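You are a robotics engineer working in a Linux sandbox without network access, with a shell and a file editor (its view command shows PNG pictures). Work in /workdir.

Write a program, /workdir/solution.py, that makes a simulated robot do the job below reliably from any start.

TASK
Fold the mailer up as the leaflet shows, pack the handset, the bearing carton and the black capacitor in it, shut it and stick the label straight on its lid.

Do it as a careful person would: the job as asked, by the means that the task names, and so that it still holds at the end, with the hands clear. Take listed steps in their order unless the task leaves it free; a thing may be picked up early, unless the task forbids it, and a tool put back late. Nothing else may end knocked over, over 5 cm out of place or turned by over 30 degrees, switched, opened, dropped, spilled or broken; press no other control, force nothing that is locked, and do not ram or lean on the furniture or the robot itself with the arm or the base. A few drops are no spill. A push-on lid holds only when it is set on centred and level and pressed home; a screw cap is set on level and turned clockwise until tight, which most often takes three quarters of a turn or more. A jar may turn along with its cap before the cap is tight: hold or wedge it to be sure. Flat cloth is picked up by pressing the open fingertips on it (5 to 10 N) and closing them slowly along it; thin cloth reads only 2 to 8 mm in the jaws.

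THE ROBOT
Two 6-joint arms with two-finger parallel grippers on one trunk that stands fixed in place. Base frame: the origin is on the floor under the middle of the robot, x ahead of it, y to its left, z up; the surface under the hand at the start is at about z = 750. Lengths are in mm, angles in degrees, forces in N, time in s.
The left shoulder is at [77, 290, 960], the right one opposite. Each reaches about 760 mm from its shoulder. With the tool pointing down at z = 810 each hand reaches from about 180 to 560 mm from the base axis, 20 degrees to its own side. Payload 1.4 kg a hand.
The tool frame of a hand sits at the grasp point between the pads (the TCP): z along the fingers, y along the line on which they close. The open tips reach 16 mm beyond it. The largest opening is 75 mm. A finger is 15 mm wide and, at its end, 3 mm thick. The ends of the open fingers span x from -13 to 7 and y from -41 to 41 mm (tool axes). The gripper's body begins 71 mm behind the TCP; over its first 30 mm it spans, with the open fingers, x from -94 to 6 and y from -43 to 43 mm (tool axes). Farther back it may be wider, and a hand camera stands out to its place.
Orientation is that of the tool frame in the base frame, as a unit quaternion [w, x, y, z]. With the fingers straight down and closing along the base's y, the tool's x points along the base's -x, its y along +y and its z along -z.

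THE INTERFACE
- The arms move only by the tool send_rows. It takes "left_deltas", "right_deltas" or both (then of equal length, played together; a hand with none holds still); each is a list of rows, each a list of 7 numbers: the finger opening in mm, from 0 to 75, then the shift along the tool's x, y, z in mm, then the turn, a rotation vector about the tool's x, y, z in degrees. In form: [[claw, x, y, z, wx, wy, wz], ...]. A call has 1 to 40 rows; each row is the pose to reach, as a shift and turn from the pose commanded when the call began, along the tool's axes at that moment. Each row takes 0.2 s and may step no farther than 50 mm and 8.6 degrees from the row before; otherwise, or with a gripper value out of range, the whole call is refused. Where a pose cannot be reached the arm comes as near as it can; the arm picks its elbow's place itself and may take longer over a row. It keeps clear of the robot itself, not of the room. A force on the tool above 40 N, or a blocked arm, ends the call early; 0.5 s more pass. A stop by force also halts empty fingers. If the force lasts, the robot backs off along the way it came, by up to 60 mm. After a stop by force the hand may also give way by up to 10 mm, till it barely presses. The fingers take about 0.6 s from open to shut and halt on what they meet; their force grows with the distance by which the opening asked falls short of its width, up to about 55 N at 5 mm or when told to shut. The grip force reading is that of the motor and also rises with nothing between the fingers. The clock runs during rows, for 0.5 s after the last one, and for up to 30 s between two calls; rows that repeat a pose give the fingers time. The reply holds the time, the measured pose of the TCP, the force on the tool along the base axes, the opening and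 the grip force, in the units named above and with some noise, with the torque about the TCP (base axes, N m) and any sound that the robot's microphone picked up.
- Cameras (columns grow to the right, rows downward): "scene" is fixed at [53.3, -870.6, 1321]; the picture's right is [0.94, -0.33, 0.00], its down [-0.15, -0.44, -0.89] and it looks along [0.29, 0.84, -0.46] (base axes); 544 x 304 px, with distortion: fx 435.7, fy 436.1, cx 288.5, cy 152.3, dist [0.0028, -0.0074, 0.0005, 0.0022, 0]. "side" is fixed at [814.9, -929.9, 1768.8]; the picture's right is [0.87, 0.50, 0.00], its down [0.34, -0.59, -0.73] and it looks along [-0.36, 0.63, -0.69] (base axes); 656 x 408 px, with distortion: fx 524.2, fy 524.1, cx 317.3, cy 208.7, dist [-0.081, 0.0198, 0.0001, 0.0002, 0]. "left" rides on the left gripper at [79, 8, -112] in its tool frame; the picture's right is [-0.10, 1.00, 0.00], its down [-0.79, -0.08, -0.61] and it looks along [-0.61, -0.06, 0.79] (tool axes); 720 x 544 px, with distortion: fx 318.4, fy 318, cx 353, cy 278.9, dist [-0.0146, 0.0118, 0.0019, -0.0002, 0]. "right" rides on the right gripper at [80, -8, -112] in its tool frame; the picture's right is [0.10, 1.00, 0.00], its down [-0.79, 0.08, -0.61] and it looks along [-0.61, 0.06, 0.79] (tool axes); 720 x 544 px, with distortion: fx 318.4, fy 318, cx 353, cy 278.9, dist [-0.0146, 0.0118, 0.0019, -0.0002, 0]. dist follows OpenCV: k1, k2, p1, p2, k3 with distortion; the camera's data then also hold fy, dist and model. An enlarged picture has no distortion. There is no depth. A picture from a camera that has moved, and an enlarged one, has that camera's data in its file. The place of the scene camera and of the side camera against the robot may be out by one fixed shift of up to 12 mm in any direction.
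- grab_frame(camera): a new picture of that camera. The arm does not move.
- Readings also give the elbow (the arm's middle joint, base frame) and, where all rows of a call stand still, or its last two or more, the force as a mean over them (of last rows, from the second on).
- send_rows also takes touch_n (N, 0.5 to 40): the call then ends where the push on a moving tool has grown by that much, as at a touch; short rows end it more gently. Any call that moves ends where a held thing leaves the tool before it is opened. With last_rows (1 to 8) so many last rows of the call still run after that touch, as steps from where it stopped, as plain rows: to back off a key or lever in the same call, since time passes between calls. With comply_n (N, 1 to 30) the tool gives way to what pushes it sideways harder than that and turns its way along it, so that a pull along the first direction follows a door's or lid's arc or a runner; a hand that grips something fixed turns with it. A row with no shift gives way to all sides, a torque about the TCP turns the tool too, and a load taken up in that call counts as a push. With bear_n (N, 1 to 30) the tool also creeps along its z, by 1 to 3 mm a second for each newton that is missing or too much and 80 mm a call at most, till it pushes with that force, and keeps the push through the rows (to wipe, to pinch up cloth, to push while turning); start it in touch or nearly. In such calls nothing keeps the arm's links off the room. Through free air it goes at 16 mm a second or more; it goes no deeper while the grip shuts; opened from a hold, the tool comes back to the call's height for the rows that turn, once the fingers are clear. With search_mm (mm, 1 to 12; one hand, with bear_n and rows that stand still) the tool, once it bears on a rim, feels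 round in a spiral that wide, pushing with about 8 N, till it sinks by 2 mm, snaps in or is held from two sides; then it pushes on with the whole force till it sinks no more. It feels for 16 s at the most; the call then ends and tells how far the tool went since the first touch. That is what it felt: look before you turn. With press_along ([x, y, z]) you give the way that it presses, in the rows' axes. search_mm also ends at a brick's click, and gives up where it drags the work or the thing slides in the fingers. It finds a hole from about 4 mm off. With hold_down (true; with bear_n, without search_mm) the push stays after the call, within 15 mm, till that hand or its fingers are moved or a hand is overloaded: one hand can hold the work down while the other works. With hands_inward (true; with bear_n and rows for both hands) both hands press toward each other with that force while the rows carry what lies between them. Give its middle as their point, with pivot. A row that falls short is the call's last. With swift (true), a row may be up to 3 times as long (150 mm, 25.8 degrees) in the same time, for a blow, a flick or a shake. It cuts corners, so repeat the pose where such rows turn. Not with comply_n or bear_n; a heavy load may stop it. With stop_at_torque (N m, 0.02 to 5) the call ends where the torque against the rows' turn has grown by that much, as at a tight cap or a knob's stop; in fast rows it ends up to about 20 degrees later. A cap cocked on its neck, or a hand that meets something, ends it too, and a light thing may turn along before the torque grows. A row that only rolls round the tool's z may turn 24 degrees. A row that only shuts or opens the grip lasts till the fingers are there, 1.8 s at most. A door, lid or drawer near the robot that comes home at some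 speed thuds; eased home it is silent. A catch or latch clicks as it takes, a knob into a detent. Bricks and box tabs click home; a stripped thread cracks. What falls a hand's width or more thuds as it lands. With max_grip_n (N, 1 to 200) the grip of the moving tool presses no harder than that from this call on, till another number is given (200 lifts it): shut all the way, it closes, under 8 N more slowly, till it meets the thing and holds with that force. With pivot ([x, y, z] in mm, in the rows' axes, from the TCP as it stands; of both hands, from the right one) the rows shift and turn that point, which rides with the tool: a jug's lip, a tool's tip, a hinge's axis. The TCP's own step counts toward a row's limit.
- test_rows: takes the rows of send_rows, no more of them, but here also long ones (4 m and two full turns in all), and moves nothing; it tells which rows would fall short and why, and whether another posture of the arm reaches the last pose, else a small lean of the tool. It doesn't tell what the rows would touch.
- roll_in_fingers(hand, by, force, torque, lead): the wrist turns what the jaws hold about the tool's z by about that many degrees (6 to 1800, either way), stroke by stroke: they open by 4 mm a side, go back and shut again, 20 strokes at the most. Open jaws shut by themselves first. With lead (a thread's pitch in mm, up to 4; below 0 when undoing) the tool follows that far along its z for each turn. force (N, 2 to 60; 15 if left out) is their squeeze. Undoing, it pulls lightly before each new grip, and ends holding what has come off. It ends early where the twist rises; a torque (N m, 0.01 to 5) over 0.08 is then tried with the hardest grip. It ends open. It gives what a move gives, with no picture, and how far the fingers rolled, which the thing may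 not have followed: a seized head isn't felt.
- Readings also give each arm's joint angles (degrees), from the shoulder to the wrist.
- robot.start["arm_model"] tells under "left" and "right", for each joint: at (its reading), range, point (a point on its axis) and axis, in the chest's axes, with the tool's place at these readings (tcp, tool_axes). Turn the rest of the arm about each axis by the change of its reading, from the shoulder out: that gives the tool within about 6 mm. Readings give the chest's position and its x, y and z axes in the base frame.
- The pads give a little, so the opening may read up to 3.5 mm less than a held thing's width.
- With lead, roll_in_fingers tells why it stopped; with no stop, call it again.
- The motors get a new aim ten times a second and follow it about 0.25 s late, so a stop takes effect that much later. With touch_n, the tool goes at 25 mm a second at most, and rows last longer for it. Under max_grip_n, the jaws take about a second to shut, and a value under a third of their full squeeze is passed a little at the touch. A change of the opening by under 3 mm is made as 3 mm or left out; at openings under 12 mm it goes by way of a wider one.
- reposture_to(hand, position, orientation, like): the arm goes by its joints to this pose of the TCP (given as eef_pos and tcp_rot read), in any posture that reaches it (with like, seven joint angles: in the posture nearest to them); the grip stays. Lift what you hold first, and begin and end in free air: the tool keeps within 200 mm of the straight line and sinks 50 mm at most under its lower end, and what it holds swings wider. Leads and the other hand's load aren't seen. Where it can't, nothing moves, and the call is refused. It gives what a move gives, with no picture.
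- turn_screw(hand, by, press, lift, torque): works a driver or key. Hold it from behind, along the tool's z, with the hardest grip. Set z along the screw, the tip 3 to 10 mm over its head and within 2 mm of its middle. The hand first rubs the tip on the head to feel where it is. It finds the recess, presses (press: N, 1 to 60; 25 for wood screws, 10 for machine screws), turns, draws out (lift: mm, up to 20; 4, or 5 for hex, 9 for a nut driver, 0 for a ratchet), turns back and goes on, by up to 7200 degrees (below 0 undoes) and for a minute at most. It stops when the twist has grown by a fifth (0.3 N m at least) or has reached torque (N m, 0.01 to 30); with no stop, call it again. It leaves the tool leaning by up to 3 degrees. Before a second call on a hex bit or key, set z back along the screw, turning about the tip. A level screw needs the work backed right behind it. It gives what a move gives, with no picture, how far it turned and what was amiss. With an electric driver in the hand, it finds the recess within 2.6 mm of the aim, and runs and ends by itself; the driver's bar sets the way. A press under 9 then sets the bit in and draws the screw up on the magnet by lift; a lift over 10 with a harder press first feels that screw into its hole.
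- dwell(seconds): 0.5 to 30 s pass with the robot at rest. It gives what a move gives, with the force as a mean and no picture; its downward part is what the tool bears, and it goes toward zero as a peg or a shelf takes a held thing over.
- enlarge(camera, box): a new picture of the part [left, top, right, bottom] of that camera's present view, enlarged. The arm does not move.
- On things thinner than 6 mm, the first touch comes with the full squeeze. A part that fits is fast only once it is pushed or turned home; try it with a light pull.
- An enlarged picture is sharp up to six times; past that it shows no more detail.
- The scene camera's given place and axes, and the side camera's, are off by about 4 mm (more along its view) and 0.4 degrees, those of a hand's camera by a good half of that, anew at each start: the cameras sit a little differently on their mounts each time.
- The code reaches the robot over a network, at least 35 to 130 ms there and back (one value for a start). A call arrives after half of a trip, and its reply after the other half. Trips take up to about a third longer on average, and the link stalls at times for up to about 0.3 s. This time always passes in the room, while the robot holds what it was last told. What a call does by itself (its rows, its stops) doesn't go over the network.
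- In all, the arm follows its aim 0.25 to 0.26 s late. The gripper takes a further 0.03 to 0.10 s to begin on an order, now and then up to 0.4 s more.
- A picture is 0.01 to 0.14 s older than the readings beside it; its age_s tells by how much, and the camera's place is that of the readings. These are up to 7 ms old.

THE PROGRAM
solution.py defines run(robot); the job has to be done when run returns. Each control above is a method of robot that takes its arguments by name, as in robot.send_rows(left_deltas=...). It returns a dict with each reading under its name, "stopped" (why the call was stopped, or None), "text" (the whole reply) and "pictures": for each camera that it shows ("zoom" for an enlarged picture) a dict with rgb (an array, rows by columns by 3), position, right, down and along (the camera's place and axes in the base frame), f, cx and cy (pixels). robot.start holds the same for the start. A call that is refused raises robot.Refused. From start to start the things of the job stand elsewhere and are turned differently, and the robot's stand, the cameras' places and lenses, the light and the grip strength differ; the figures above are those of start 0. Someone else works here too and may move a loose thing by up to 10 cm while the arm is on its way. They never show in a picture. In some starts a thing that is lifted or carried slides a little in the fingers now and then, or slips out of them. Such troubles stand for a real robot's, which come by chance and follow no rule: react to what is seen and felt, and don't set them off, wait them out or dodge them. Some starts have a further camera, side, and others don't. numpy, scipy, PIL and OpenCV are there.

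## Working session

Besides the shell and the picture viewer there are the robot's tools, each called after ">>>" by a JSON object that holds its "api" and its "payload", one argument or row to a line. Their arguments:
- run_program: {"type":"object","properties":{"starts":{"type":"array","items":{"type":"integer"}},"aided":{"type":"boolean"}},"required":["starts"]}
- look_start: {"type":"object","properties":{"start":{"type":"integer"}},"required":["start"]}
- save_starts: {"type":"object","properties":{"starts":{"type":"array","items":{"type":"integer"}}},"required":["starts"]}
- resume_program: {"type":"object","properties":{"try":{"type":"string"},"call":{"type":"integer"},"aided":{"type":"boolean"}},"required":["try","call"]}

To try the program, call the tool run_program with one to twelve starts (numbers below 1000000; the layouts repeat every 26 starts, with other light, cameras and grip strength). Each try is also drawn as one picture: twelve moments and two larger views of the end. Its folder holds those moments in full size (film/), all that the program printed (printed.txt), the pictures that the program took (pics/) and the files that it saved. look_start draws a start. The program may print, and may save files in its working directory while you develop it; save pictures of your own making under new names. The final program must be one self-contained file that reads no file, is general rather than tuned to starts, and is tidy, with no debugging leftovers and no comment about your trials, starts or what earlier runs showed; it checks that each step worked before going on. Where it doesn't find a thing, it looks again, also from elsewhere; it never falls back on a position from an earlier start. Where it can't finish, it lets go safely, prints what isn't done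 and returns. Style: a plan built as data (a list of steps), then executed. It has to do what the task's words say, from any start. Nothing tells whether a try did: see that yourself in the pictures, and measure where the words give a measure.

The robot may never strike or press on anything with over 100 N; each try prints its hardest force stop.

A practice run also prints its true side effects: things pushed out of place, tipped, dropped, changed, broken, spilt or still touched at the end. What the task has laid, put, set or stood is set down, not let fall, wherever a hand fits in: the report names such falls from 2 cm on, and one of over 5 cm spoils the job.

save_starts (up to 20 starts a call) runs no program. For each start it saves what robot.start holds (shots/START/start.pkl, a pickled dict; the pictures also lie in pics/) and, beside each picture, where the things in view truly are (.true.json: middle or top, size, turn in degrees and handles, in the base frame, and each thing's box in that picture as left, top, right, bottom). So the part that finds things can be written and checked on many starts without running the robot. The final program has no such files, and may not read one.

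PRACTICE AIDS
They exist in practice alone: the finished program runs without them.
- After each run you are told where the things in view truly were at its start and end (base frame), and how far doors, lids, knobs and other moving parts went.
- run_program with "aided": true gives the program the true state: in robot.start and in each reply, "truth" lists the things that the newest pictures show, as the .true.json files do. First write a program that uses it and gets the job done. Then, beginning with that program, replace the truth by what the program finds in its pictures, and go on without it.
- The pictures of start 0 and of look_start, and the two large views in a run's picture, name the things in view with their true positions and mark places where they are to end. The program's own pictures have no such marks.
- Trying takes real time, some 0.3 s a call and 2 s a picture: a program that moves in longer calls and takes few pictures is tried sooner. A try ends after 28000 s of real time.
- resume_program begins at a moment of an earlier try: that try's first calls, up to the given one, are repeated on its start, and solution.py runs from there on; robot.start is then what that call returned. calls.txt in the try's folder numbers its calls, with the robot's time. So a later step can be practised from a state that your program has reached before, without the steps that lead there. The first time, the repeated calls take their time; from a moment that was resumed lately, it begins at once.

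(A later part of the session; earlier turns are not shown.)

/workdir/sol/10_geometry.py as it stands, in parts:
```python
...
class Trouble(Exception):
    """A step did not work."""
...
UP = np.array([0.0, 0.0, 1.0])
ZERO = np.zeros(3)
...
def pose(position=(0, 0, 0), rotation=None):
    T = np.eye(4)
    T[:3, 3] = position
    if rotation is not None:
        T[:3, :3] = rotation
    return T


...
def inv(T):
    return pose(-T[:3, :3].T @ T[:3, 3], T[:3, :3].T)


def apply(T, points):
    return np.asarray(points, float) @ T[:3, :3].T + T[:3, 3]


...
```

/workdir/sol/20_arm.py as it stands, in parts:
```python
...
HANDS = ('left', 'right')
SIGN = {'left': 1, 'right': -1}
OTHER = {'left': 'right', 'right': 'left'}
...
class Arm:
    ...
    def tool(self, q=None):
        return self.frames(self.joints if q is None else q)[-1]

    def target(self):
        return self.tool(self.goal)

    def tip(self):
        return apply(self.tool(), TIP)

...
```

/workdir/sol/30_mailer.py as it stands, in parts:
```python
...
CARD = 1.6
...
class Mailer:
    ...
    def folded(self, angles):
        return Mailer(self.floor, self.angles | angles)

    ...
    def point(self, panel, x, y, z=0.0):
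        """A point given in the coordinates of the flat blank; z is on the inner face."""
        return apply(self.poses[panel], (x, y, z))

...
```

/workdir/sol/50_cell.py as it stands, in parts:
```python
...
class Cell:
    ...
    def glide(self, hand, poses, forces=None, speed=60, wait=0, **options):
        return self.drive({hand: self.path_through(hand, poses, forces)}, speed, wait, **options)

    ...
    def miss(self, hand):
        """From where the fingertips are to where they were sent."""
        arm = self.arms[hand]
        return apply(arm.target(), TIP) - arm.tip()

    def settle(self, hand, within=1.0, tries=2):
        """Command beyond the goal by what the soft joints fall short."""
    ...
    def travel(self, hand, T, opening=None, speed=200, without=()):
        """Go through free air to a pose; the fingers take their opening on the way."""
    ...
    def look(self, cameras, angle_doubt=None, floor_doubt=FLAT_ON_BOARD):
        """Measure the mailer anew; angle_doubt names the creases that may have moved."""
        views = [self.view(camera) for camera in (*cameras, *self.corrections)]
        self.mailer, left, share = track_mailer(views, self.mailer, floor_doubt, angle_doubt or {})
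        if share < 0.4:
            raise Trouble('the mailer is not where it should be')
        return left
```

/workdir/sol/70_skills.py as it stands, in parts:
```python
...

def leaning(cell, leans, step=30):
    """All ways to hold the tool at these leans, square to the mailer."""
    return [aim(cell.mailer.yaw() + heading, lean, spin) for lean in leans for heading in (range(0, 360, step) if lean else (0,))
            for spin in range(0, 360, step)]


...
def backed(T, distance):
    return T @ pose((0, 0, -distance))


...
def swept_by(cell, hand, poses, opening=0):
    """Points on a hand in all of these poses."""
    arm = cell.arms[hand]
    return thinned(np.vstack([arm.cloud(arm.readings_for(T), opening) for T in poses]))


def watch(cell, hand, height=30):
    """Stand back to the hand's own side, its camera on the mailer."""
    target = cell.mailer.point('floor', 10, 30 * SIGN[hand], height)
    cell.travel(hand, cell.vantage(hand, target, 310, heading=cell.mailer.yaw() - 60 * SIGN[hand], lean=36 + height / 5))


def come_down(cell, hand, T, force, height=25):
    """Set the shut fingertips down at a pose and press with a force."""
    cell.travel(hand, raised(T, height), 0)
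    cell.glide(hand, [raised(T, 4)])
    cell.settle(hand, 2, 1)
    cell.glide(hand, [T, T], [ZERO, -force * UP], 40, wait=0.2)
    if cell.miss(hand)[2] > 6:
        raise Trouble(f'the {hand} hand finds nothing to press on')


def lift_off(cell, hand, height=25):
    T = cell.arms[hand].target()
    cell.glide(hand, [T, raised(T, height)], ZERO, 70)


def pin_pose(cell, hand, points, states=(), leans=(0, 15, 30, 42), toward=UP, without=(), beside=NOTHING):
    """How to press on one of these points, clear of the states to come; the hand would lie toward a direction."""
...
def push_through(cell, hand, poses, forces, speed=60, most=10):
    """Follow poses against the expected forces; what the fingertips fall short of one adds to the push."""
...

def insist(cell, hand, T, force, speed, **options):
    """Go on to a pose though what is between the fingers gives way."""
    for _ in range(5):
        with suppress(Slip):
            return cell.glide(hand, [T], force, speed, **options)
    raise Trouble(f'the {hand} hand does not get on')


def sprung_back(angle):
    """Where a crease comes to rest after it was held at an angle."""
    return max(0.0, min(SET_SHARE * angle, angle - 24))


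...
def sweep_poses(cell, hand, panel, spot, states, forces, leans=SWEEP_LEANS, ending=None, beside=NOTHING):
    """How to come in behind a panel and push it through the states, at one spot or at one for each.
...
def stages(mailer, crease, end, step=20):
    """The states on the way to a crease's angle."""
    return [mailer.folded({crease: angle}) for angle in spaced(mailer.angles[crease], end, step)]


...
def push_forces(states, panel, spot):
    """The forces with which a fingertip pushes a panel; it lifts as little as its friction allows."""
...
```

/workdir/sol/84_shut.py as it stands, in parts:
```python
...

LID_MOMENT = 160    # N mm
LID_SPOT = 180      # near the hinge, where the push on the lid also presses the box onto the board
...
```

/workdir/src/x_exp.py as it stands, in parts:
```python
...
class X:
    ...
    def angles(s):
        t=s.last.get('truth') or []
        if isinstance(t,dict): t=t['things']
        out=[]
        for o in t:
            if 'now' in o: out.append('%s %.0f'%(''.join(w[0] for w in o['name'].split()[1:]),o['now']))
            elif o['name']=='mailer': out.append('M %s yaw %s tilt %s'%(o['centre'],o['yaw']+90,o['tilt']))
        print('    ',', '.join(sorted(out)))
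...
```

>>> {"api": "resume_program", "payload": {
  "try": "074_start4",
  "call": 861,
  "aided": true
}}

```text
start 4: the program ran to its end; ended at 886 s after 75 calls; force stops 0; side effects: none; picture: runs/075_start4/film.png
truly, at the start (base frame, mm): mailer middle [437.0, 10.0, 763.0], turned -90.0 degrees; handset middle [420.0, 396.0, 770.0], turned -44.0 degrees; mailer inside top [441.0, 10.0, 764.0], turned -90.0 degrees; bearing carton middle [320.0, 214.0, 770.0], turned 106.0 degrees; black capacitor middle [486.0, 304.0, 771.0], turned -36.0 degrees; label middle [477.0, -310.0, 837.0], turned -90.0 degrees; mailer right front ear middle [352.0, -98.0, 763.0], turned to -0.0 degrees (shut 90.0, open 0.0); mailer front wall middle [350.0, 10.0, 763.0], turned to 0.0 degrees (shut 90.0, open 0.0); mailer left front ear middle [352.0, 118.0, 763.0], turned to -0.0 degrees (shut 90.0, open 0.0); mailer left inner wall middle [437.0, 193.0, 763.0], turned to -0.0 degrees (shut 90.0, open 0.0); mailer left wall top middle [437.0, 160.0, 763.0], turned to -0.0 degrees (shut 90.0, open 0.0); mailer left outer wall middle [437.0, 127.0, 763.0], turned to 0.0 degrees (shut 90.0, open 0.0); mailer right outer wall middle [437.0, -107.0, 763.0], turned to 0.0 degrees (shut 90.0, open 0.0); mailer right wall top middle [437.0, -140.0, 763.0], turned to -0.0 degrees (shut 90.0, open 0.0); mailer right inner wall middle [437.0, -173.0, 763.0], turned to -0.0 degrees (shut 90.0, open 0.0); mailer left back ear middle [522.0, 118.0, 763.0], turned to 0.0 degrees (shut 90.0, open 0.0)
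truly, at the end (base frame, mm): mailer middle [426.0, 80.0, 763.0], turned -79.0 degrees; bearing carton middle [412.0, 35.0, 772.0], turned 94.0 degrees; label middle [477.0, -310.0, 837.0], turned -90.0 degrees; mailer left wall top middle [411.0, 162.0, 825.0], turned to 82.0 degrees (shut 90.0, open 0.0); mailer left lid wing middle [411.0, 155.0, 800.0], turned to 91.7 degrees (shut 90.0, open 0.0); mailer left outer wall middle [410.0, 165.0, 794.0], turned to 89.6 degrees (shut 90.0, open 0.0); mailer left inner wall middle [411.0, 160.0, 795.0], turned to 97.3 degrees (shut 90.0, open 0.0); mailer right wall top middle [442.0, -2.0, 825.0], turned to 87.7 degrees (shut 90.0, open 0.0); mailer lid middle [426.0, 80.0, 823.0], turned to 90.9 degrees (shut 90.0, open 0.0); mailer right front ear middle [410.0, -8.0, 793.0], turned to 89.5 degrees (shut 90.0, open 0.0); mailer right lid wing middle [440.0, 3.0, 800.0], turned to 89.1 degrees (shut 90.0, open 0.0); mailer right outer wall middle [442.0, -4.0, 794.0], turned to 89.6 degrees (shut 90.0, open 0.0); mailer right inner wall middle [441.0, 1.0, 795.0], turned to 91.6 degrees (shut 90.0, open 0.0); mailer tuck flap middle [373.0, 70.0, 793.0], turned to 88.7 degrees (shut 90.0, open 0.0); mailer front wall middle [370.0, 70.0, 794.0], turned to 88.7 degrees (shut 90.0, open 0.0); mailer back wall middle [480.0, 90.0, 794.0], turned to 91.2 degrees (shut 90.0, open 0.0)
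truly, parts that move: mailer right front ear turns from 90 (shut) to 0 (open) degrees: -0 at the start, -0 to 89.5 on the way, 89.5 at the end; mailer front wall turns from 90 (shut) to 0 (open) degrees: 0 at the start, 0 to 88.7 on the way, 88.7 at the end; mailer left front ear turns from 90 (shut) to 0 (open) degrees: -0 at the start, -0 to 89.5 on the way, 89.5 at the end; mailer left inner wall turns from 90 (shut) to 0 (open) degrees: -0 at the start, -0 to 97.4 on the way, 97.3 at the end; mailer left wall top turns from 90 (shut) to 0 (open) degrees: -0 at the start, -0 to 82 on the way, 82 at the end; mailer left outer wall turns from 90 (shut) to 0 (open) degrees: 0 at the start, 0 to 89.6 on the way, 89.6 at the end; mailer right outer wall turns from 90 (shut) to 0 (open) degrees: 0 at the start, 0 to 89.6 on the way, 89.6 at the end; mailer right wall top turns from 90 (shut) to 0 (open) degrees: -0 at the start, -0 to 87.7 on the way, 87.7 at the end
== 36 shut the lid (call 861)
      push 3.0 -1.0 [2.6 0.2 4. ]      push 3.0 -2.0 [2.3 0.1 3.8]      push 3.0 -2.7 [ 1.3 -0.   3.1]
   [871 t823 lid] M [420.   75.6 762.6] yaw 10.7 (true [419.8  78.  763. ] 11 tilt 0) front 88/89 back 91/91 lid 56/56 tuck 63/62 LW 93/92 RW 89/88
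      push 0.8 +0.5 [ 1.1 -0.7 -0.2]      push 1.6 -0.4 [-0.9  0.5  1.4]      push 2.4 -0.4 [-0.2  1.   0.4]      push 2.9 -0.8 [-1.5  1.8 -1.5]
   [888 t833 lid] M [420.6  75.9 763.2] yaw 10.6 (true [419.8  78.  763. ] 11 tilt 0) front 89/89 back 91/91 lid 56/56 tuck 112/108 LW 93/92 RW 89/88
      depth [ 9.5 -5.1]
      push 4.5 -0.6 [1.1 0.4 2.6]      push 4.5 -0.4 [-1.1 -0.  -0.8]
   [896 t837 lid] M [420.4  75.9 763.5] yaw 10.6 (true [419.8  78.  763. ] 11 tilt 0) front 90/89 back 90/91 lid 68/68 tuck 110/107 LW 93/92 RW 89/89
      depth [ 8.  16.1]
   [901 t841 free] M [420.4  75.9 763.5] yaw 10.6 (true [419.8  78.  763. ] 11 tilt 0) front 90/89 back 90/91 lid 68/68 tuck 110/104 LW 93/92 RW 89/89
   [901 ] l tip(m) [ 6.4  9.  84.8] miss [-0.8 -0.2 -0.4] F [1.1 1.1 3. ] w 0.0
      push 6.0 -2.3 [ 1.1 -2.4  9.4]      push 6.0 -4.4 [ 1.6 -2.   9. ]      push 6.0 -4.1 [-0.9 -1.2 -1.3]
   [908 t845 down] M [420.4  75.9 763.5] yaw 10.6 (true [419.8  78.  763. ] 11 tilt 0) front 90/89 back 90/91 lid 91/91 tuck 90/89 LW 93/92 RW 89/89
   [908 ] l tip(m) [ 2.5 10.  65.1] miss [-0.9 -1.2 -1.3] F [1.8 1.4 1.8] w 0.0
   [912 t852 off] M [420.4  75.9 763.5] yaw 10.6 (true [419.8  78.  763. ] 11 tilt 0) front 90/89 back 90/91 lid 91/91 tuck 90/89 LW 93/92 RW 89/89
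   [918 t854 real 113 cpu 4] M [419.8  77.1 763.3] yaw 10.7 (true [419.8  78.  763. ] 11 tilt 0) front 90/89 back 90/? lid 91/91 tuck 90/? LW 93/92 RW 89/89
== 37 press the lid home (call 918)
   [925 t864 pressed] M [419.8  77.1 763.3] yaw 10.7 (true [419.8  78.  763. ] 11 tilt 0) front 90/89 back 90/91 lid 91/91 tuck 90/89 LW 93/92 RW 89/89
   [929 t873 off] M [419.8  77.1 763.3] yaw 10.7 (true [419.8  78.  763. ] 11 tilt 0) front 90/89 back 90/? lid 91/91 tuck 90/89 LW 93/92 RW 89/89
   [936 t886 real 56 cpu 2] M [420.   76.9 763.1] yaw 10.6 (true [419.8  78.  763. ] 11 tilt 0) front 90/89 back 90/? lid 91/91 tuck 90/89 LW 93/92 RW 89/89
```

```bash
cd /workdir && python3 - <<'E'
s=open('sol/84_shut.py').read()
i=s.index('LID_MOMENT = 160')
s=s[:i]+'''LID_MOMENT = 150                        # N mm
LID_SPOT, TUCK_SPOT = 180, 272          # near its hinge, the push on the lid also presses the box onto the board
AJAR, DIPPED, SHUT = 54, 68, 91         # the lid before and after the tuck's edge passes the front wall, and home
TUCKED = 114


def tuck_poses(cell, hand, box):
    """How to push the tuck in under the lid that stands ajar; the last state is that after the lid has dipped."""
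    states = stages(box, 'tuck', TUCKED, 15)
    states.append(states[-1].folded({'lid': DIPPED}))
    spots = [(TUCK_SPOT - 14 * (state is states[-1]), 10 * SIGN[hand]) for state in states]
    forces = push_forces(states, 'tuck', spots[0])
    return sweep_poses(cell, hand, 'tuck', spots, states, forces, (30, 45, 57)), forces, states


def plan_shutting(cell):
    """Which hand presses the lid down and how; the other one first keeps the box from sliding along, then tucks."""
    box = cell.mailer
    ajar = box.folded({'lid': max(AJAR, box.angles['lid'] + 2)})
    states = stages(box, 'lid', ajar.angles['lid'], 15) + [ajar.folded({'lid': lid, 'tuck': 100}) for lid in (DIPPED, SHUT)]
    places = [np.interp(state.angles['lid'], (0, AJAR), (210, LID_SPOT)) for state in states]
    forces = [state.poses['lid'][:3, 2] * LID_MOMENT / (x - 118) for state, x in zip(states, places)]
    for hand in nearer_first(box.floor[:3, 3]):
        other, s = OTHER[hand], SIGN[hand]
        with suppress(Trouble):
            tucking = swept_by(cell, other, tuck_poses(cell, other, ajar)[0])
            poses = sweep_poses(cell, hand, 'lid', [(x, 10 * s) for x in places], states, forces, beside=tucking)[:-2]
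            stop = sweep_poses(cell, other, 'front', (-102, -18 * s), [ajar], [ZERO], (45, 57, 70), beside=swept_by(cell, hand, poses))
            return hand, poses, forces[:-2], stop, ajar
    raise Trouble('the hands have no room to shut the lid')


def look_at_lid(cell):
    cell.look(HANDS, {'lid': 6, 'tuck': 8, 'front': 2, 'back': 1}, (6, 6, 0.5, 1, 1, 3))


def turn_on(cell, hand, panel, angle, force):
    """Turn a panel further with the fingertips that rest on it."""
    box, arm = cell.mailer, cell.arms[hand]
    spot = apply(inv(box.poses[panel]), arm.tip())
    states = stages(box, panel, angle, 12)[1:]
    poses = [pose(state.point(panel, *spot) - arm.tip()) @ arm.tool() for state in states]
    push_through(cell, hand, poses, [force * state.poses[panel][:3, 2] for state in states], 40, 4)
    cell.mailer = states[-1]


def bring_to(cell, hand, panel, angle, force, within=3):
    """Turn a panel of the lid on till it is seen at an angle."""
    for _ in range(3):
        if abs(cell.mailer.angles[panel] - angle) < within:
            return
        turn_on(cell, hand, panel, angle, force)
        look_at_lid(cell)
    if abs(cell.mailer.angles[panel] - angle) > 1.6 * within:
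        raise Trouble(f'the {panel} does not follow the {hand} hand')


def lower_lid(cell):
    """Press the lid down till it stands ajar; gives the hand that holds it there."""
    hand, poses, forces, stop, ajar = plan_shutting(cell)
    other = OTHER[hand]
    cell.travel(other, stop[0], 0)
    cell.glide(other, stop[1:])
    cell.settle(other)
    cell.travel(hand, poses[0], 0)
    cell.glide(hand, poses[1:3])
    cell.glide(other, stop[-1:], 1.5 * ajar.floor[:3, 0])
    push_through(cell, hand, poses[3:], forces[1:], 40, 4)
    cell.mailer = ajar
    cell.glide(other, stop[1::-1], ZERO)
    watch(cell, other, 70)
    look_at_lid(cell)
    bring_to(cell, hand, 'lid', AJAR, 2)
    return hand


def shut_lid(cell):
    """Lower the lid with one hand, steer its tuck in behind the front wall with the other, and push it home."""
    if cell.mailer.angles['lid'] > DIPPED - 4:
        return
    hand = lower_lid(cell)
    other = OTHER[hand]
    poses, forces, states = tuck_poses(cell, other, cell.mailer)
    cell.travel(other, poses[0], 0)
    cell.glide(other, poses[1:3])
    push_through(cell, other, poses[3:-1], forces[1:-1], 40, 4)
    cell.mailer = states[-2]
    look_at_lid(cell)
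    bring_to(cell, other, 'tuck', TUCKED, 2.5)
    bring_to(cell, hand, 'lid', DIPPED, 4)
    cell.glide(other, [backed(pose(-8 * cell.mailer.floor[:3, 0]) @ cell.arms[other].target(), 40)], ZERO)
    watch(cell, other, 70)
    push_home(cell, hand)


def push_home(cell, hand):
    turn_on(cell, hand, 'lid', SHUT, 3)
    cell.mailer = cell.mailer.folded({'tuck': 89})
    cell.glide(hand, [cell.arms[hand].target()], -6 * UP, wait=4)
    lift_off(cell, hand, 50)
    watch(cell, hand)
    cell.look(HANDS, {'lid': 8}, (8, 8, 0.5, 0.5, 0.5, 4))


def press_lid(cell):
    """Push the lid home again if it has risen."""
    box = cell.mailer
    if DIPPED - 4 < box.angles['lid'] < SHUT - 3:
        hand = nearer_first(box.floor[:3, 3])[0]
        come_down(cell, hand, pin_pose(cell, hand, [box.point('lid', 205, 0, -CARD / 2)], without=('lid',)), 1, most=25)
        push_home(cell, hand)
'''
open('sol/84_shut.py','w').write(s)
s=open('sol/70_skills.py').read()
s=s.replace('''def leaning(cell''','''def nearer_first(point):
    return sorted(HANDS, key=lambda hand: -SIGN[hand] * (point[1] + 20))


def leaning(cell''')
s=s.replace("def come_down(cell, hand, T, force, height=25):","def come_down(cell, hand, T, force, height=25, most=6):").replace("    if cell.miss(hand)[2] > 6:","    if cell.miss(hand)[2] > most:")
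i=s.index("def insist("); j=s.index("def sprung_back")
print('insist' in open('sol/86_label.py').read(), 'insist' in open('sol/80_fold.py').read(), 'insist' in open('sol/82_pack.py').read())
open('sol/70_skills.py','w').write(s)
E
cat sol/80_fold.py
```

```text
True True False
# ---------------------------------------------------------------------------- lifting the blank off the board

OVERHANG = 35
SEESAW_TILT = 17
FIRST_BEND = 64
PIN_LEAVES = 125
WING_SPOT = (186, 120)


def overhang(cell, floor):
    """How far the front wall's right corner stands out over the board's edge."""
    return cell.edge - apply(floor, (-118, -83, 0))[0]


def ready_to_tip(cell, floor):
    return abs(overhang(cell, floor) - OVERHANG) < 8 and -24 < yaw_of(floor) < 3


@lru_cache(maxsize=None)
def blank_rim():
    """Points on the flat blank's outline that a fingertip can stand beside, and the outward directions."""
    points, outward = (np.vstack(part) for part in zip(*map(panel_edges, PANELS)))
    covered = lambda spots: np.any([inside(panel[3], spots) for panel in PANELS.values()], axis=0)
    along = np.cross(UP, outward)
    rim = ~covered(points + 4 * outward)
    free = rim.copy()
    for sideways in (-14, 0, 14):
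        free &= covered(points - 3 * outward + sideways * along)
        for out in (5, 18, 30):
            free &= ~covered(points + out * outward + sideways * along)
    return points[rim], points[free], outward[free]


def slide_room(cell, floor, pivot, angle):
    """How near the blank comes to anything else while it turns about a pivot."""
    things = [apply(T, block_cloud((-l / 2, l / 2), (-w / 2, w / 2), (0, 0), 15))
              for name, T in cell.items.items() for l, w, _ in [ITEMS[name][0]]]
    things = np.vstack(things + [apply(cell.label, block_cloud(*FEEDER[:2], (0, 0), 15))])[:, :2]
    rooms = []
    for part in np.linspace(0, angle, int(abs(angle) / 6) + 2)[1:]:
        moved = about(pivot, rz(part)) @ floor
        rim = apply(moved, blank_rim()[0][::2])[:, :2]
        rooms += [np.linalg.norm(rim[:, None] - things, axis=2).min(), cell.edge + BOARD_DEPTH + 25 - rim[:, 0].max(),
                  rim[:, 0].min() - cell.edge + 90]
    return min(rooms)


def turns_that_ready(cell, floor):
    """Turns about a point of the blank that leave it ready to be tipped: (cost, pivot, angle)."""
    spots = [(0, 198), (0, 160), (0, 110), (0, 50), (0, -50), (0, -110), (0, -160), (0, -198), (-90, 105), (-90, 0),
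             (87, 105), (87, 0), (87, -105), (185, 105), (185, 0), (185, -105)]
    turns = []
    for pivot in apply(floor, np.c_[spots, np.full(len(spots), CARD / 2)]):
        angles = np.arange(-20, 0, 0.25) - yaw_of(floor)
        misses = np.array([abs(overhang(cell, about(pivot, rz(a)) @ floor) - OVERHANG) for a in angles])
        if misses.min() < 2 and pivot[0] > cell.edge + 25:
            angle = angles[misses.argmin()]
            room = slide_room(cell, floor, pivot, angle)
            end = about(pivot, rz(angle)) @ floor
            cost = max(0, 25 - room) ** 2 / 10 + 0.5 * abs(yaw_of(end) + 10) + 0.05 * abs(end[1, 3]) + 0.1 * abs(angle)
            turns.append((cost, pivot, angle))
    return sorted(turns, key=lambda turn_: turn_[0])


def turns_toward_ready(cell):
    """The turns to try next, best first; where one will not do, the first of two."""
    floor = cell.mailer.floor
    turns = turns_that_ready(cell, floor)
    if turns and turns[0][0] < 25:
        return turns
    for spot, yaw in product(product((-30, 30, 87, 150), (-60, 0, 60)), (-35, -20, 0, 12)):
        pivot, angle = apply(floor, (*spot, CARD / 2)), yaw - yaw_of(floor)
        second = turns_that_ready(cell, about(pivot, rz(angle)) @ floor) if abs(angle) > 4 else []
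        if second:
            cost = max(0, 25 - slide_room(cell, floor, pivot, angle)) ** 2 / 10 + 0.1 * abs(angle)
            turns.append((8 + cost + second[0][0], pivot, angle))
    return sorted(turns, key=lambda turn_: turn_[0])


def plan_turn(cell, pivot, angle):
    """Which hand pushes the blank's edge to turn it, its poses, and the ways that it pushes."""
    _, points, outward = blank_rim()
    points, outward = apply(cell.mailer.floor, points), outward @ cell.mailer.floor[:3, :3].T
    ways = np.sign(angle) * np.cross(UP, points - pivot)
    levers = np.linalg.norm(ways, axis=1)
    square = -(ways * outward).sum(1) / levers
    motions = [about(pivot, rz(a)) for a in np.linspace(0, angle, int(abs(angle) / 12) + 2)]
    for i in np.argsort(-square ** 4 * np.minimum(levers, 300))[:40:3]:
        spots = [apply(motion, (*points[i, :2], BOARD_Z)) for motion in motions]
        pushes = [-motion[:3, :3] @ outward[i] for motion in motions]
        if square[i] < 0.8 or min(spot[0] for spot in spots) < cell.edge + 20:
            continue
        hand = 'left' if np.mean(spots, axis=0)[1] > pivot[1] else 'right'

        def place(rotation, k):
            j = max(0, k - 2)
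            T = standing(spots[j], rotation)
            T = pose(-pushes[j] * (((apply(T, FINGER_ENDS) - spots[j]) @ pushes[j]).max() + 9 * (k < 2))) @ T
            return raised(T, 25 * (k == 0)) if abs(rotation[:, 2] @ pushes[j]) < 0.4 else None

        rotations = leaning(cell, (0, 15, 30))
        scenes = [cell.obstacles(hand, without=('other hand',))] * (len(spots) + 2)
        try:
            poses = cell.choose(hand, rotations, place, scenes, change=swivel_costs(rotations),
                                penalties=np.array([10 * (1 + R[2, 2]) for R in rotations]))
        except Trouble:
            continue
        return hand, poses[1:], pushes, pin_pose(cell, OTHER[hand], [pivot], without=('other hand',))
    raise Trouble('no edge of the blank can be pushed')


def look_at_flat_blank(cell, hand, doubt=(15, 15, 0.3, 0.2, 0.2, 5)):
    cell.travel(hand, cell.vantage(hand, cell.mailer.point('floor', 0, 40 * SIGN[hand]), 300))
    cell.look([hand], floor_doubt=doubt)


def slide_to_edge(cell):
    """Turn the blank about a fingertip until its right front corner stands out over the board's edge."""
    for _ in range(6):
        if ready_to_tip(cell, cell.mailer.floor):
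            return
        for _, pivot, angle in turns_toward_ready(cell)[:12]:
            try:
                hand, poses, pushes, pin = plan_turn(cell, pivot, angle)
                break
            except Trouble:
                continue
        else:
            break
        come_down(cell, OTHER[hand], pin, 7)
        come_down(cell, hand, poses[0], 4)
        force = 3.0
        cell.glide(hand, poses[1:], force * np.array(pushes) - 4 * UP, 50)
        for _ in range(2):
            force = float(np.clip(force + 0.8 * cell.push_force(hand, pushes[-1]), 1, 10))
            cell.glide(hand, poses[-1:], force * pushes[-1] - 4 * UP, 50)
        lift_off(cell, hand)
        lift_off(cell, OTHER[hand])
        cell.mailer = cell.mailer.moved(about(pivot, rz(angle)))
        park(cell, OTHER[hand])
        look_at_flat_blank(cell, hand)
    raise Trouble('the blank cannot be slid to the edge of the board')


def tipped(cell, tilt):
    return cell.mailer.moved(about((cell.edge, 0, BOARD_Z), ry(-tilt)))


def tip_blank(cell):
    """Press the overhanging corner down, so that the lid rises off the board."""
    spot = (-108, -72, CARD / 2)
    flat, high = cell.mailer, tipped(cell, SEESAW_TILT)
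    T = pin_pose(cell, 'right', [flat.point('front', *spot)], [high], leans=(0, 12, 24, 34), without=('other hand',))
    cell.travel('left', cell.vantage('left', high.point('lid', 130, 60), 280, heading=-70, lean=40, mailer=tipped(cell, 30)))
    come_down(cell, 'right', T, 1)
    lowered = pose(high.point('front', *spot) - flat.point('front', *spot)) @ T
    push_through(cell, 'right', [lowered], [-4 * UP], speed=20)
    cell.mailer = high
    cell.look(['left'], floor_doubt=(8, 8, 10, 2, 7, 3))


def laid_flat(cell):
    """The tipped blank with its floor back on the board."""
    normal = cell.mailer.floor[:3, 2]
    back = about((cell.edge, cell.mailer.floor[1, 3], BOARD_Z), turn(np.degrees(np.cross(normal, UP))))
    floor = back @ cell.mailer.floor
    return Mailer(lying(*floor[:2, 3], yaw_of(floor)), cell.mailer.angles)


def hinged(flat, angle):
    """The blank swung up about its front crease."""
    return Mailer(flat.floor @ about(PANELS['front'][1], ry(-angle)), flat.angles | {'front': angle})


def take_wing(cell):
    """Take the raised blank by its left wing."""
    flat = laid_flat(cell)
    states = [cell.mailer, hinged(flat, 30), hinged(flat, FIRST_BEND)]
    grip = pinch_poses(cell, 'left', 'left wing', WING_SPOT, states, range(-100, -39, 5), [27], [-1], 75, ('other hand',))[1]
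    pinch(cell, 'left', grip, 75)
    cell.mailer = cell.mailer.folded({'left wing': 27})
    lift_off(cell, 'right')


def bend_front_wall(cell):
    """Hold the front wall down and swing the rest up, so that the wall will stand off the board."""
    flat, follow = laid_flat(cell), holding(cell, 'left', 'left wing')
    states = [hinged(flat, angle) for angle in spaced(16, FIRST_BEND, 12)]
    poses = [follow(state) for state in states]
    cell.glide('left', poses[:1])
    cell.mailer = states[0]
    spots = [flat.point('front', -68, y, CARD / 2) for y in (45, 25)]
    come_down(cell, 'right', pin_pose(cell, 'right', spots, states, beside=swept_by(cell, 'left', poses)), PIN_FORCE + 2)
    cell.glide('left', poses[1:], [2.5 * state.floor[:3, 2] for state in states[1:]], wait=3)
    cell.glide('left', poses[:0:-1], ZERO, 90)
    lift_off(cell, 'right')
    cell.mailer = states[1]


def carry(cell, hand, panel, wish, suits=lambda place: True, lift=35):
    """Carry the mailer by a held panel to the free place that is nearest to a wish (x, y, yaw) and suits."""
    arm, start, follow = cell.arms[hand], cell.mailer, holding(cell, hand, panel)
    here = (*start.floor[:2, 3], start.yaw())
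    moved = lambda place: start.moved(lying(*place) @ inv(lying(*here)))
    things = cKDTree(cell.obstacles(hand, without=('other hand', *PANELS)))
    cloud = apply(inv(lying(*here)), thinned(np.vstack([start.cloud(), Mailer(lying(*here), start.angles).cloud()]), 10))
    room = lambda floor: things.query(apply(floor, cloud), distance_upper_bound=30)[0].min()
    places = [here] + [place for place in product(wish[0] + np.arange(-45, 46, 15), here[1] + np.arange(-120, 121, 15),
                                                  wish[2] + np.arange(-12, 13, 6)) if place[0] > cell.edge + 75]
    costs = [abs(np.subtract(place, wish)) @ (1, 0.4, 1) + 3 * max(0, 30 - room(lying(*place))) + 20 * (place != here)
             for place in places]
    for _, place in sorted(zip(costs, places))[:60]:
        floors = [raised(blend(lying(*here), lying(*place), t), lift) for t in np.linspace(0, 1, 6)] + [lying(*place)]
        poses = [follow(start.moved(floor @ inv(lying(*here)))) for floor in floors] if place != here else []
        if all(joint_margin(arm.readings_for(T)) > 4 and room(floor) > 12 for T, floor in zip(poses, floors)) and suits(place):
            if poses:
                cell.glide(hand, poses, ZERO, 80)
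            cell.mailer = moved(place)
            return
    raise Trouble('there is no good place for the mailer')


def back_swing(cell, mailer, start, end, opening=0):
    """The states in which the back wall is folded over, and the poses of the hand that holds the wing."""
    states = stages(mailer.folded({'back': start}), 'back', PIN_LEAVES, 16)
    states += stages(states[-1], 'back', end, 10)[1:]
    return states, pinch_poses(cell, 'left', 'left wing', WING_SPOT, states, range(-135, -104, 10), range(-30, 41, 10),
                               [-1], opening, ('other hand',))


def carry_blank(cell):
    """Carry the blank to where both hands have room to work on it."""
    def suits(place):
        try:
            return back_swing(cell, Mailer(lying(*place), cell.mailer.angles), FIRST_BEND, overfold(92))
        except Trouble:
            return False

    watch(cell, 'right')
    carry(cell, 'left', 'left wing', (425, 0, 0), suits)
    watch(cell, 'right')
    cell.look(['right'], {'front': 5, 'back': 3, 'lid': 3}, (8, 8, 8, 3, 3, 3))


def floor_points(cell, *spots):
    return [cell.mailer.point('floor', x, y, CARD / 2) for x, y in spots]


def pin_under_lid(cell):
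    states = stages(cell.mailer.folded({'back': 70}), 'back', PIN_LEAVES, 10)
    points = floor_points(cell, (5, -50), (0, -68), (-10, -60), (-20, -60))
    return pin_pose(cell, 'right', points, states, (35, 43, 51), (-0.5, -1, 1))


def bend_back_wall(cell):
    """Press the floor down and swing the wing up as far as this grip allows."""
    high, follow = cell.mailer, holding(cell, 'left', 'left wing')
    front = high.point('floor', -56, 0)
    flat = Mailer(lying(*front[:2], high.yaw()) @ pose((56, 0, 0)), high.angles)
    lowering = [Mailer(blend(high.floor, flat.floor, t), flat.angles | {'back': 32 * t}) for t in (0.33, 0.67, 1)]
    cell.mailer = lowering[-1]
    T = pin_under_lid(cell)
    cell.mailer = high
    presses = [pose(apply(state.floor @ inv(flat.floor), apply(T, TIP)) - apply(T, TIP)) @ T for state in (high, *lowering)]
    cell.travel('right', raised(presses[0], 25), 0)
    cell.glide('right', presses[:1])
    cell.drive({'right': cell.path_through('right', presses[1:], -8 * UP),
                'left': cell.path_through('left', [follow(state) for state in lowering])}, 40)
    cell.glide('right', [T], -PIN_FORCE * UP)
    states = stages(lowering[-1], 'back', FIRST_BEND, 12)[1:]
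    cell.glide('left', [follow(state) for state in states], [3.4 * state.poses['lid'][:3, 2] for state in states])
    cell.mailer = states[-1]
    snap(cell, 'swung', ('side',)); tipinfo(cell, 'left'); tipinfo(cell, 'right')


def raise_back_wall(cell):
    """Shift the grip and fold the lid far over the floor; the finger that holds the floor leaves on the way."""
    states, poses = back_swing(cell, cell.mailer, FIRST_BEND, overfold(90))
    cell.grip('left', 14)
    cell.glide('left', poses[:1], 3 * states[0].poses['lid'][:3, 2])
    cell.grip('left', 0, PINCH_FORCE + 10, 1.2)
    snap(cell, 'regrasped', ('side',)); tipinfo(cell, 'left'); tipinfo(cell, 'right')
    pinned = sum(state.angles['back'] <= PIN_LEAVES for state in states)
    forces = [3.8 * state.poses['lid'][:3, 2] - 2 * UP for state in states]
    cell.glide('left', poses[1:pinned], forces[1:pinned])
    cell.mailer = states[pinned - 1]
    snap(cell, 'pin leaves', ('side',)); tipinfo(cell, 'left'); tipinfo(cell, 'right')
    T = cell.arms['right'].target()
    cell.glide('right', [T, backed(raised(T, 8), 110)], ZERO, 90)
    cell.mailer = states[-1]
    watch(cell, 'right')
    snap(cell, 'unpinned')
    cell.glide('left', poses[pinned:], -5 * UP, wait=1)
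    snap(cell, 'over', ('scene', 'side', 'right')); tipinfo(cell, 'left')
    cell.wait(4)
    rest = sum(state.angles['back'] < 86 for state in states)
    cell.glide('left', poses[rest:][::-1], ZERO)
    cell.mailer = states[rest].folded({'left wing': 0})
    let_go(cell, 'left')
    cell.mailer = cell.mailer.folded({'back': 88})
    watch(cell, 'left')
    cell.look(HANDS, {'back': 10, 'lid': 6, 'left wing': 12})


def raise_front_wall(cell):
    states = stages(cell.mailer, 'front', overfold(87))
    T = pin_pose(cell, 'left', floor_points(cell, (26, 35)), states, (14, 20, 26, 34), (0, 1, 1))
    come_down(cell, 'left', T, PIN_FORCE + 2)
    sweep(cell, 'right', 'front', (-98, -50), overfold(87), 87)
    lift_off(cell, 'left')
    watch(cell, 'right')
    watch(cell, 'left')
    cell.look(HANDS, {'front': 10, 'back': 3, 'left front ear': 10, 'right front ear': 10})


def hold_box(cell, hand):
    """Pinch the front wall on the hand's own side and press the box onto the board."""
    s = SIGN[hand]
    states = [cell.mailer, tilted(cell.mailer, OTHER[hand], CURL[0][0])]
    grip = pinch_poses(cell, hand, 'front', (-102, 32 * s), states, -s * np.arange(25, 51, 5), [89], opening=30)[1]
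    pinch(cell, hand, grip)
    cell.glide(hand, [grip], -PIN_FORCE * UP)
    cell.mailer = cell.mailer.folded({'front': 89})
    cell.look([hand], {'front': 3})


def release_box(cell, hand):
    cell.glide(hand, [cell.arms[hand].target()], ZERO)
    let_go(cell, hand)
    watch(cell, hand)
    cell.look(HANDS, {'front': 3, 'back': 3, 'lid': 3})


def shift_box(cell):
    """Draw the box away from the label's feeder, so that the right hand gets under its flap."""
    cell.glide('left', [cell.arms['left'].target()], ZERO)
    carry(cell, 'left', 'front', (425, max(0, cell.label[1, 3] + 390), 0), lift=4)
    cell.glide('left', [cell.arms['left'].target()], -PIN_FORCE * UP)
    watch(cell, 'right')
    cell.look(HANDS, {'front': 3, 'back': 3, 'lid': 3})


def fold_ear(cell, side, wall):
    ear = f'{side} {wall} ear'
    spot = (69 if wall == 'back' else -73, 120 * SIDES[side])
    least = 83 if cell.mailer.angles[f'{OTHER[side]} inner'] > 45 else 77
    sweep(cell, side, ear, spot, overfold(88), 88, yielding={'back': least} if wall == 'back' else {})
    watch(cell, side)
    cell.look(HANDS, {ear: 12, 'back': 3, 'front': 2})


def square_back_wall(cell, side):
    """A folded wall gives easily backward; push it upright again by the lid's wing."""
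    wing = f'{side} wing'
    states = stages(cell.mailer, 'back', 95, 10)
    forces = [1.2 * state.poses[wing][:3, 2] for state in states]
    poses = sweep_poses(cell, side, wing, (180, 100 * SIDES[side]), states, forces, (45, 57, 70))
    cell.travel(side, poses[0], 0)
    cell.glide(side, poses[1:3])
    cell.glide(side, poses[3:], forces[1:], 40, wait=0.6)
    cell.mailer = states[-1]
    snap(cell, 'squared'); tipinfo(cell, side)
    cell.glide(side, poses[-2::-1], ZERO)
    cell.mailer = cell.mailer.folded({'back': 86})
    watch(cell, side)
    cell.look(HANDS, {'back': 6, 'lid': 5, wing: 8})


CURL = ((11, 0, 0), (7, 9, 7), (3, 18, 13), (0, 28, 20), (0, 45, 28), (0, 62, 34), (0, 78, 38), (0, 90, 42))
ROLL = ((42, 52, 14), (70, 54, 14), (92, 54, 14), (112, 48, 12), (135, 38, 7), (157, 22, 0))


def tilted(mailer, side, angle):
    """The box with one side raised."""
    s = SIDES[side]
    return Mailer(mailer.floor @ about((0, -87 * s, 0), rx(s * angle)), mailer.angles)


def curled(mailer, side, outer, inner):
    return mailer.folded({f'{side} outer': outer, f'{side} top': inner / 2, f'{side} inner': inner / 2})


def roll_poses(cell, side):
    """How the jaws straddle a raised wall while one finger rolls its inner wall over; the last pose squeezes it."""
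    s, box = SIDES[side], cell.mailer
    states = [curled(box, side, 90, inner) for inner, _, _ in ROLL] + [curled(box, side, 90, 180)]
    handled = tuple(f'{side} {part}' for part in ('outer', 'top', 'inner', 'front ear', 'back ear'))

    def place(lean, k):
        R = box.floor[:3, :3] @ rx(-s * ROLL[k][2] if k < len(ROLL) else 0) @ aim(0, lean, 0)
        if k == len(ROLL):
            return standing(box.point('floor', 0, 83.5 * s, 22), R)
        touch = standing(states[k].point(f'{side} inner', 0, 191 * s, -CARD / 2), R, -states[k].poses[f'{side} inner'][:3, 2])
        return touch @ pose((0, s * ROLL[k][1] / 2, 0))

    return states, cell.choose(side, range(8, 37, 4), place, [cell.obstacles(side, state, handled) for state in states],
                               [opening for _, opening, _ in ROLL] + [10], forces=ZERO)


def seat_tabs(cell, hand, T):
    """Squeeze the rolled wall shut and slide the fingers down it till both tabs click into the floor."""
    wanted = cell.clicks + 2
    for squeeze in (7, 10, 7, 12):
        cell.arms[hand].opening = 0
        insist(cell, hand, T, ZERO, 20, wait=1.2, max_grip_n=15)
        snap(cell, 'squeezed', (OTHER[hand],)); tipinfo(cell, hand)
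        insist(cell, hand, raised(T, -14), -1.8 * squeeze * UP, 15, wait=0.6, max_grip_n=squeeze)
        snap(cell, 'slid', (OTHER[hand],)); tipinfo(cell, hand)
        cell.glide(hand, [cell.arms[hand].tool()], ZERO)
        if cell.clicks >= wanted:
            return
        cell.grip(hand, 16)
        cell.glide(hand, [raised(T, 4)])
    raise Trouble('the tabs do not click into the floor')


def roll_side(cell, side):
    """Tilt the box to get a finger under the flap, curl the flap in over the ears and squeeze it home."""
    holder, s, box, panel = OTHER[side], SIDES[side], cell.mailer, f'{side} inner'
    follow, inward = holding(cell, holder, 'front', True), -s * box.floor[:3, 1]
    resistance = lambda states: np.array([state.poses[panel][:3, 2] * (1 + state.angles[panel] / 14) for state in states])
    rolled, rolls = roll_poses(cell, side)
    states = [tilted(curled(box, side, outer, inner), side, tilt) for tilt, outer, inner in CURL]
    lowered, forces = sum(tilt > 0 for tilt, _, _ in CURL), resistance(states)
    cell.glide(holder, [follow(box), follow(states[0])], ZERO)
    cell.settle(holder)
    cell.mailer = states[0].folded({f'{holder} outer': max(CURL[0][0] / 2, box.angles[f'{holder} outer'])})
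    cell.look(HANDS, {'front': 3}, (3, 3, 4, 4, 4, 2))
    poses = sweep_poses(cell, side, panel, (0, 191 * s), states, forces, ending=rolls[0][:3, :3])
    cell.travel(side, poses[0], 0)
    cell.glide(side, poses[1:3])
    cell.drive({side: cell.path_through(side, poses[3:lowered + 3], forces[1:lowered + 1]),
                holder: cell.path_through(holder, [follow(state) for state in states[1:lowered + 1]])}, 40)
    cell.glide(holder, [follow(box)], -PIN_FORCE * UP)
    cell.glide(side, poses[lowered + 3:], forces[lowered + 1:])
    drift = pose((cell.arms[holder].tip() - apply(follow(box), TIP)) * (1, 1, 0))
    cell.mailer = states[-1].moved(drift)
    cell.look([holder], {f'{side} top': 8, panel: 8}, (3, 3, 0.3, 0.2, 0.2, 2))
    drift = cell.mailer.floor @ inv(box.floor)
    snap(cell, 'upright', ()); tipinfo(cell, side)
    forces = resistance(rolled) + 2.5 * inward
    cell.arms[side].opening = 13
    for k, (inner, opening, _) in enumerate(ROLL):
        insist(cell, side, drift @ rolls[k], forces[k] if inner < 120 else -3 * UP, 40, opening=opening)
    cell.glide(holder, [cell.arms[holder].tool()], -2 * UP)
    cell.mailer = rolled[-1].moved(drift)
    seat_tabs(cell, side, drift @ rolls[-1])
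    let_go(cell, side, 30, 75)
    watch(cell, side)
    cell.look(HANDS, {f'{side} outer': 3, f'{side} inner': 8, 'back': 2, 'lid': 3})
```

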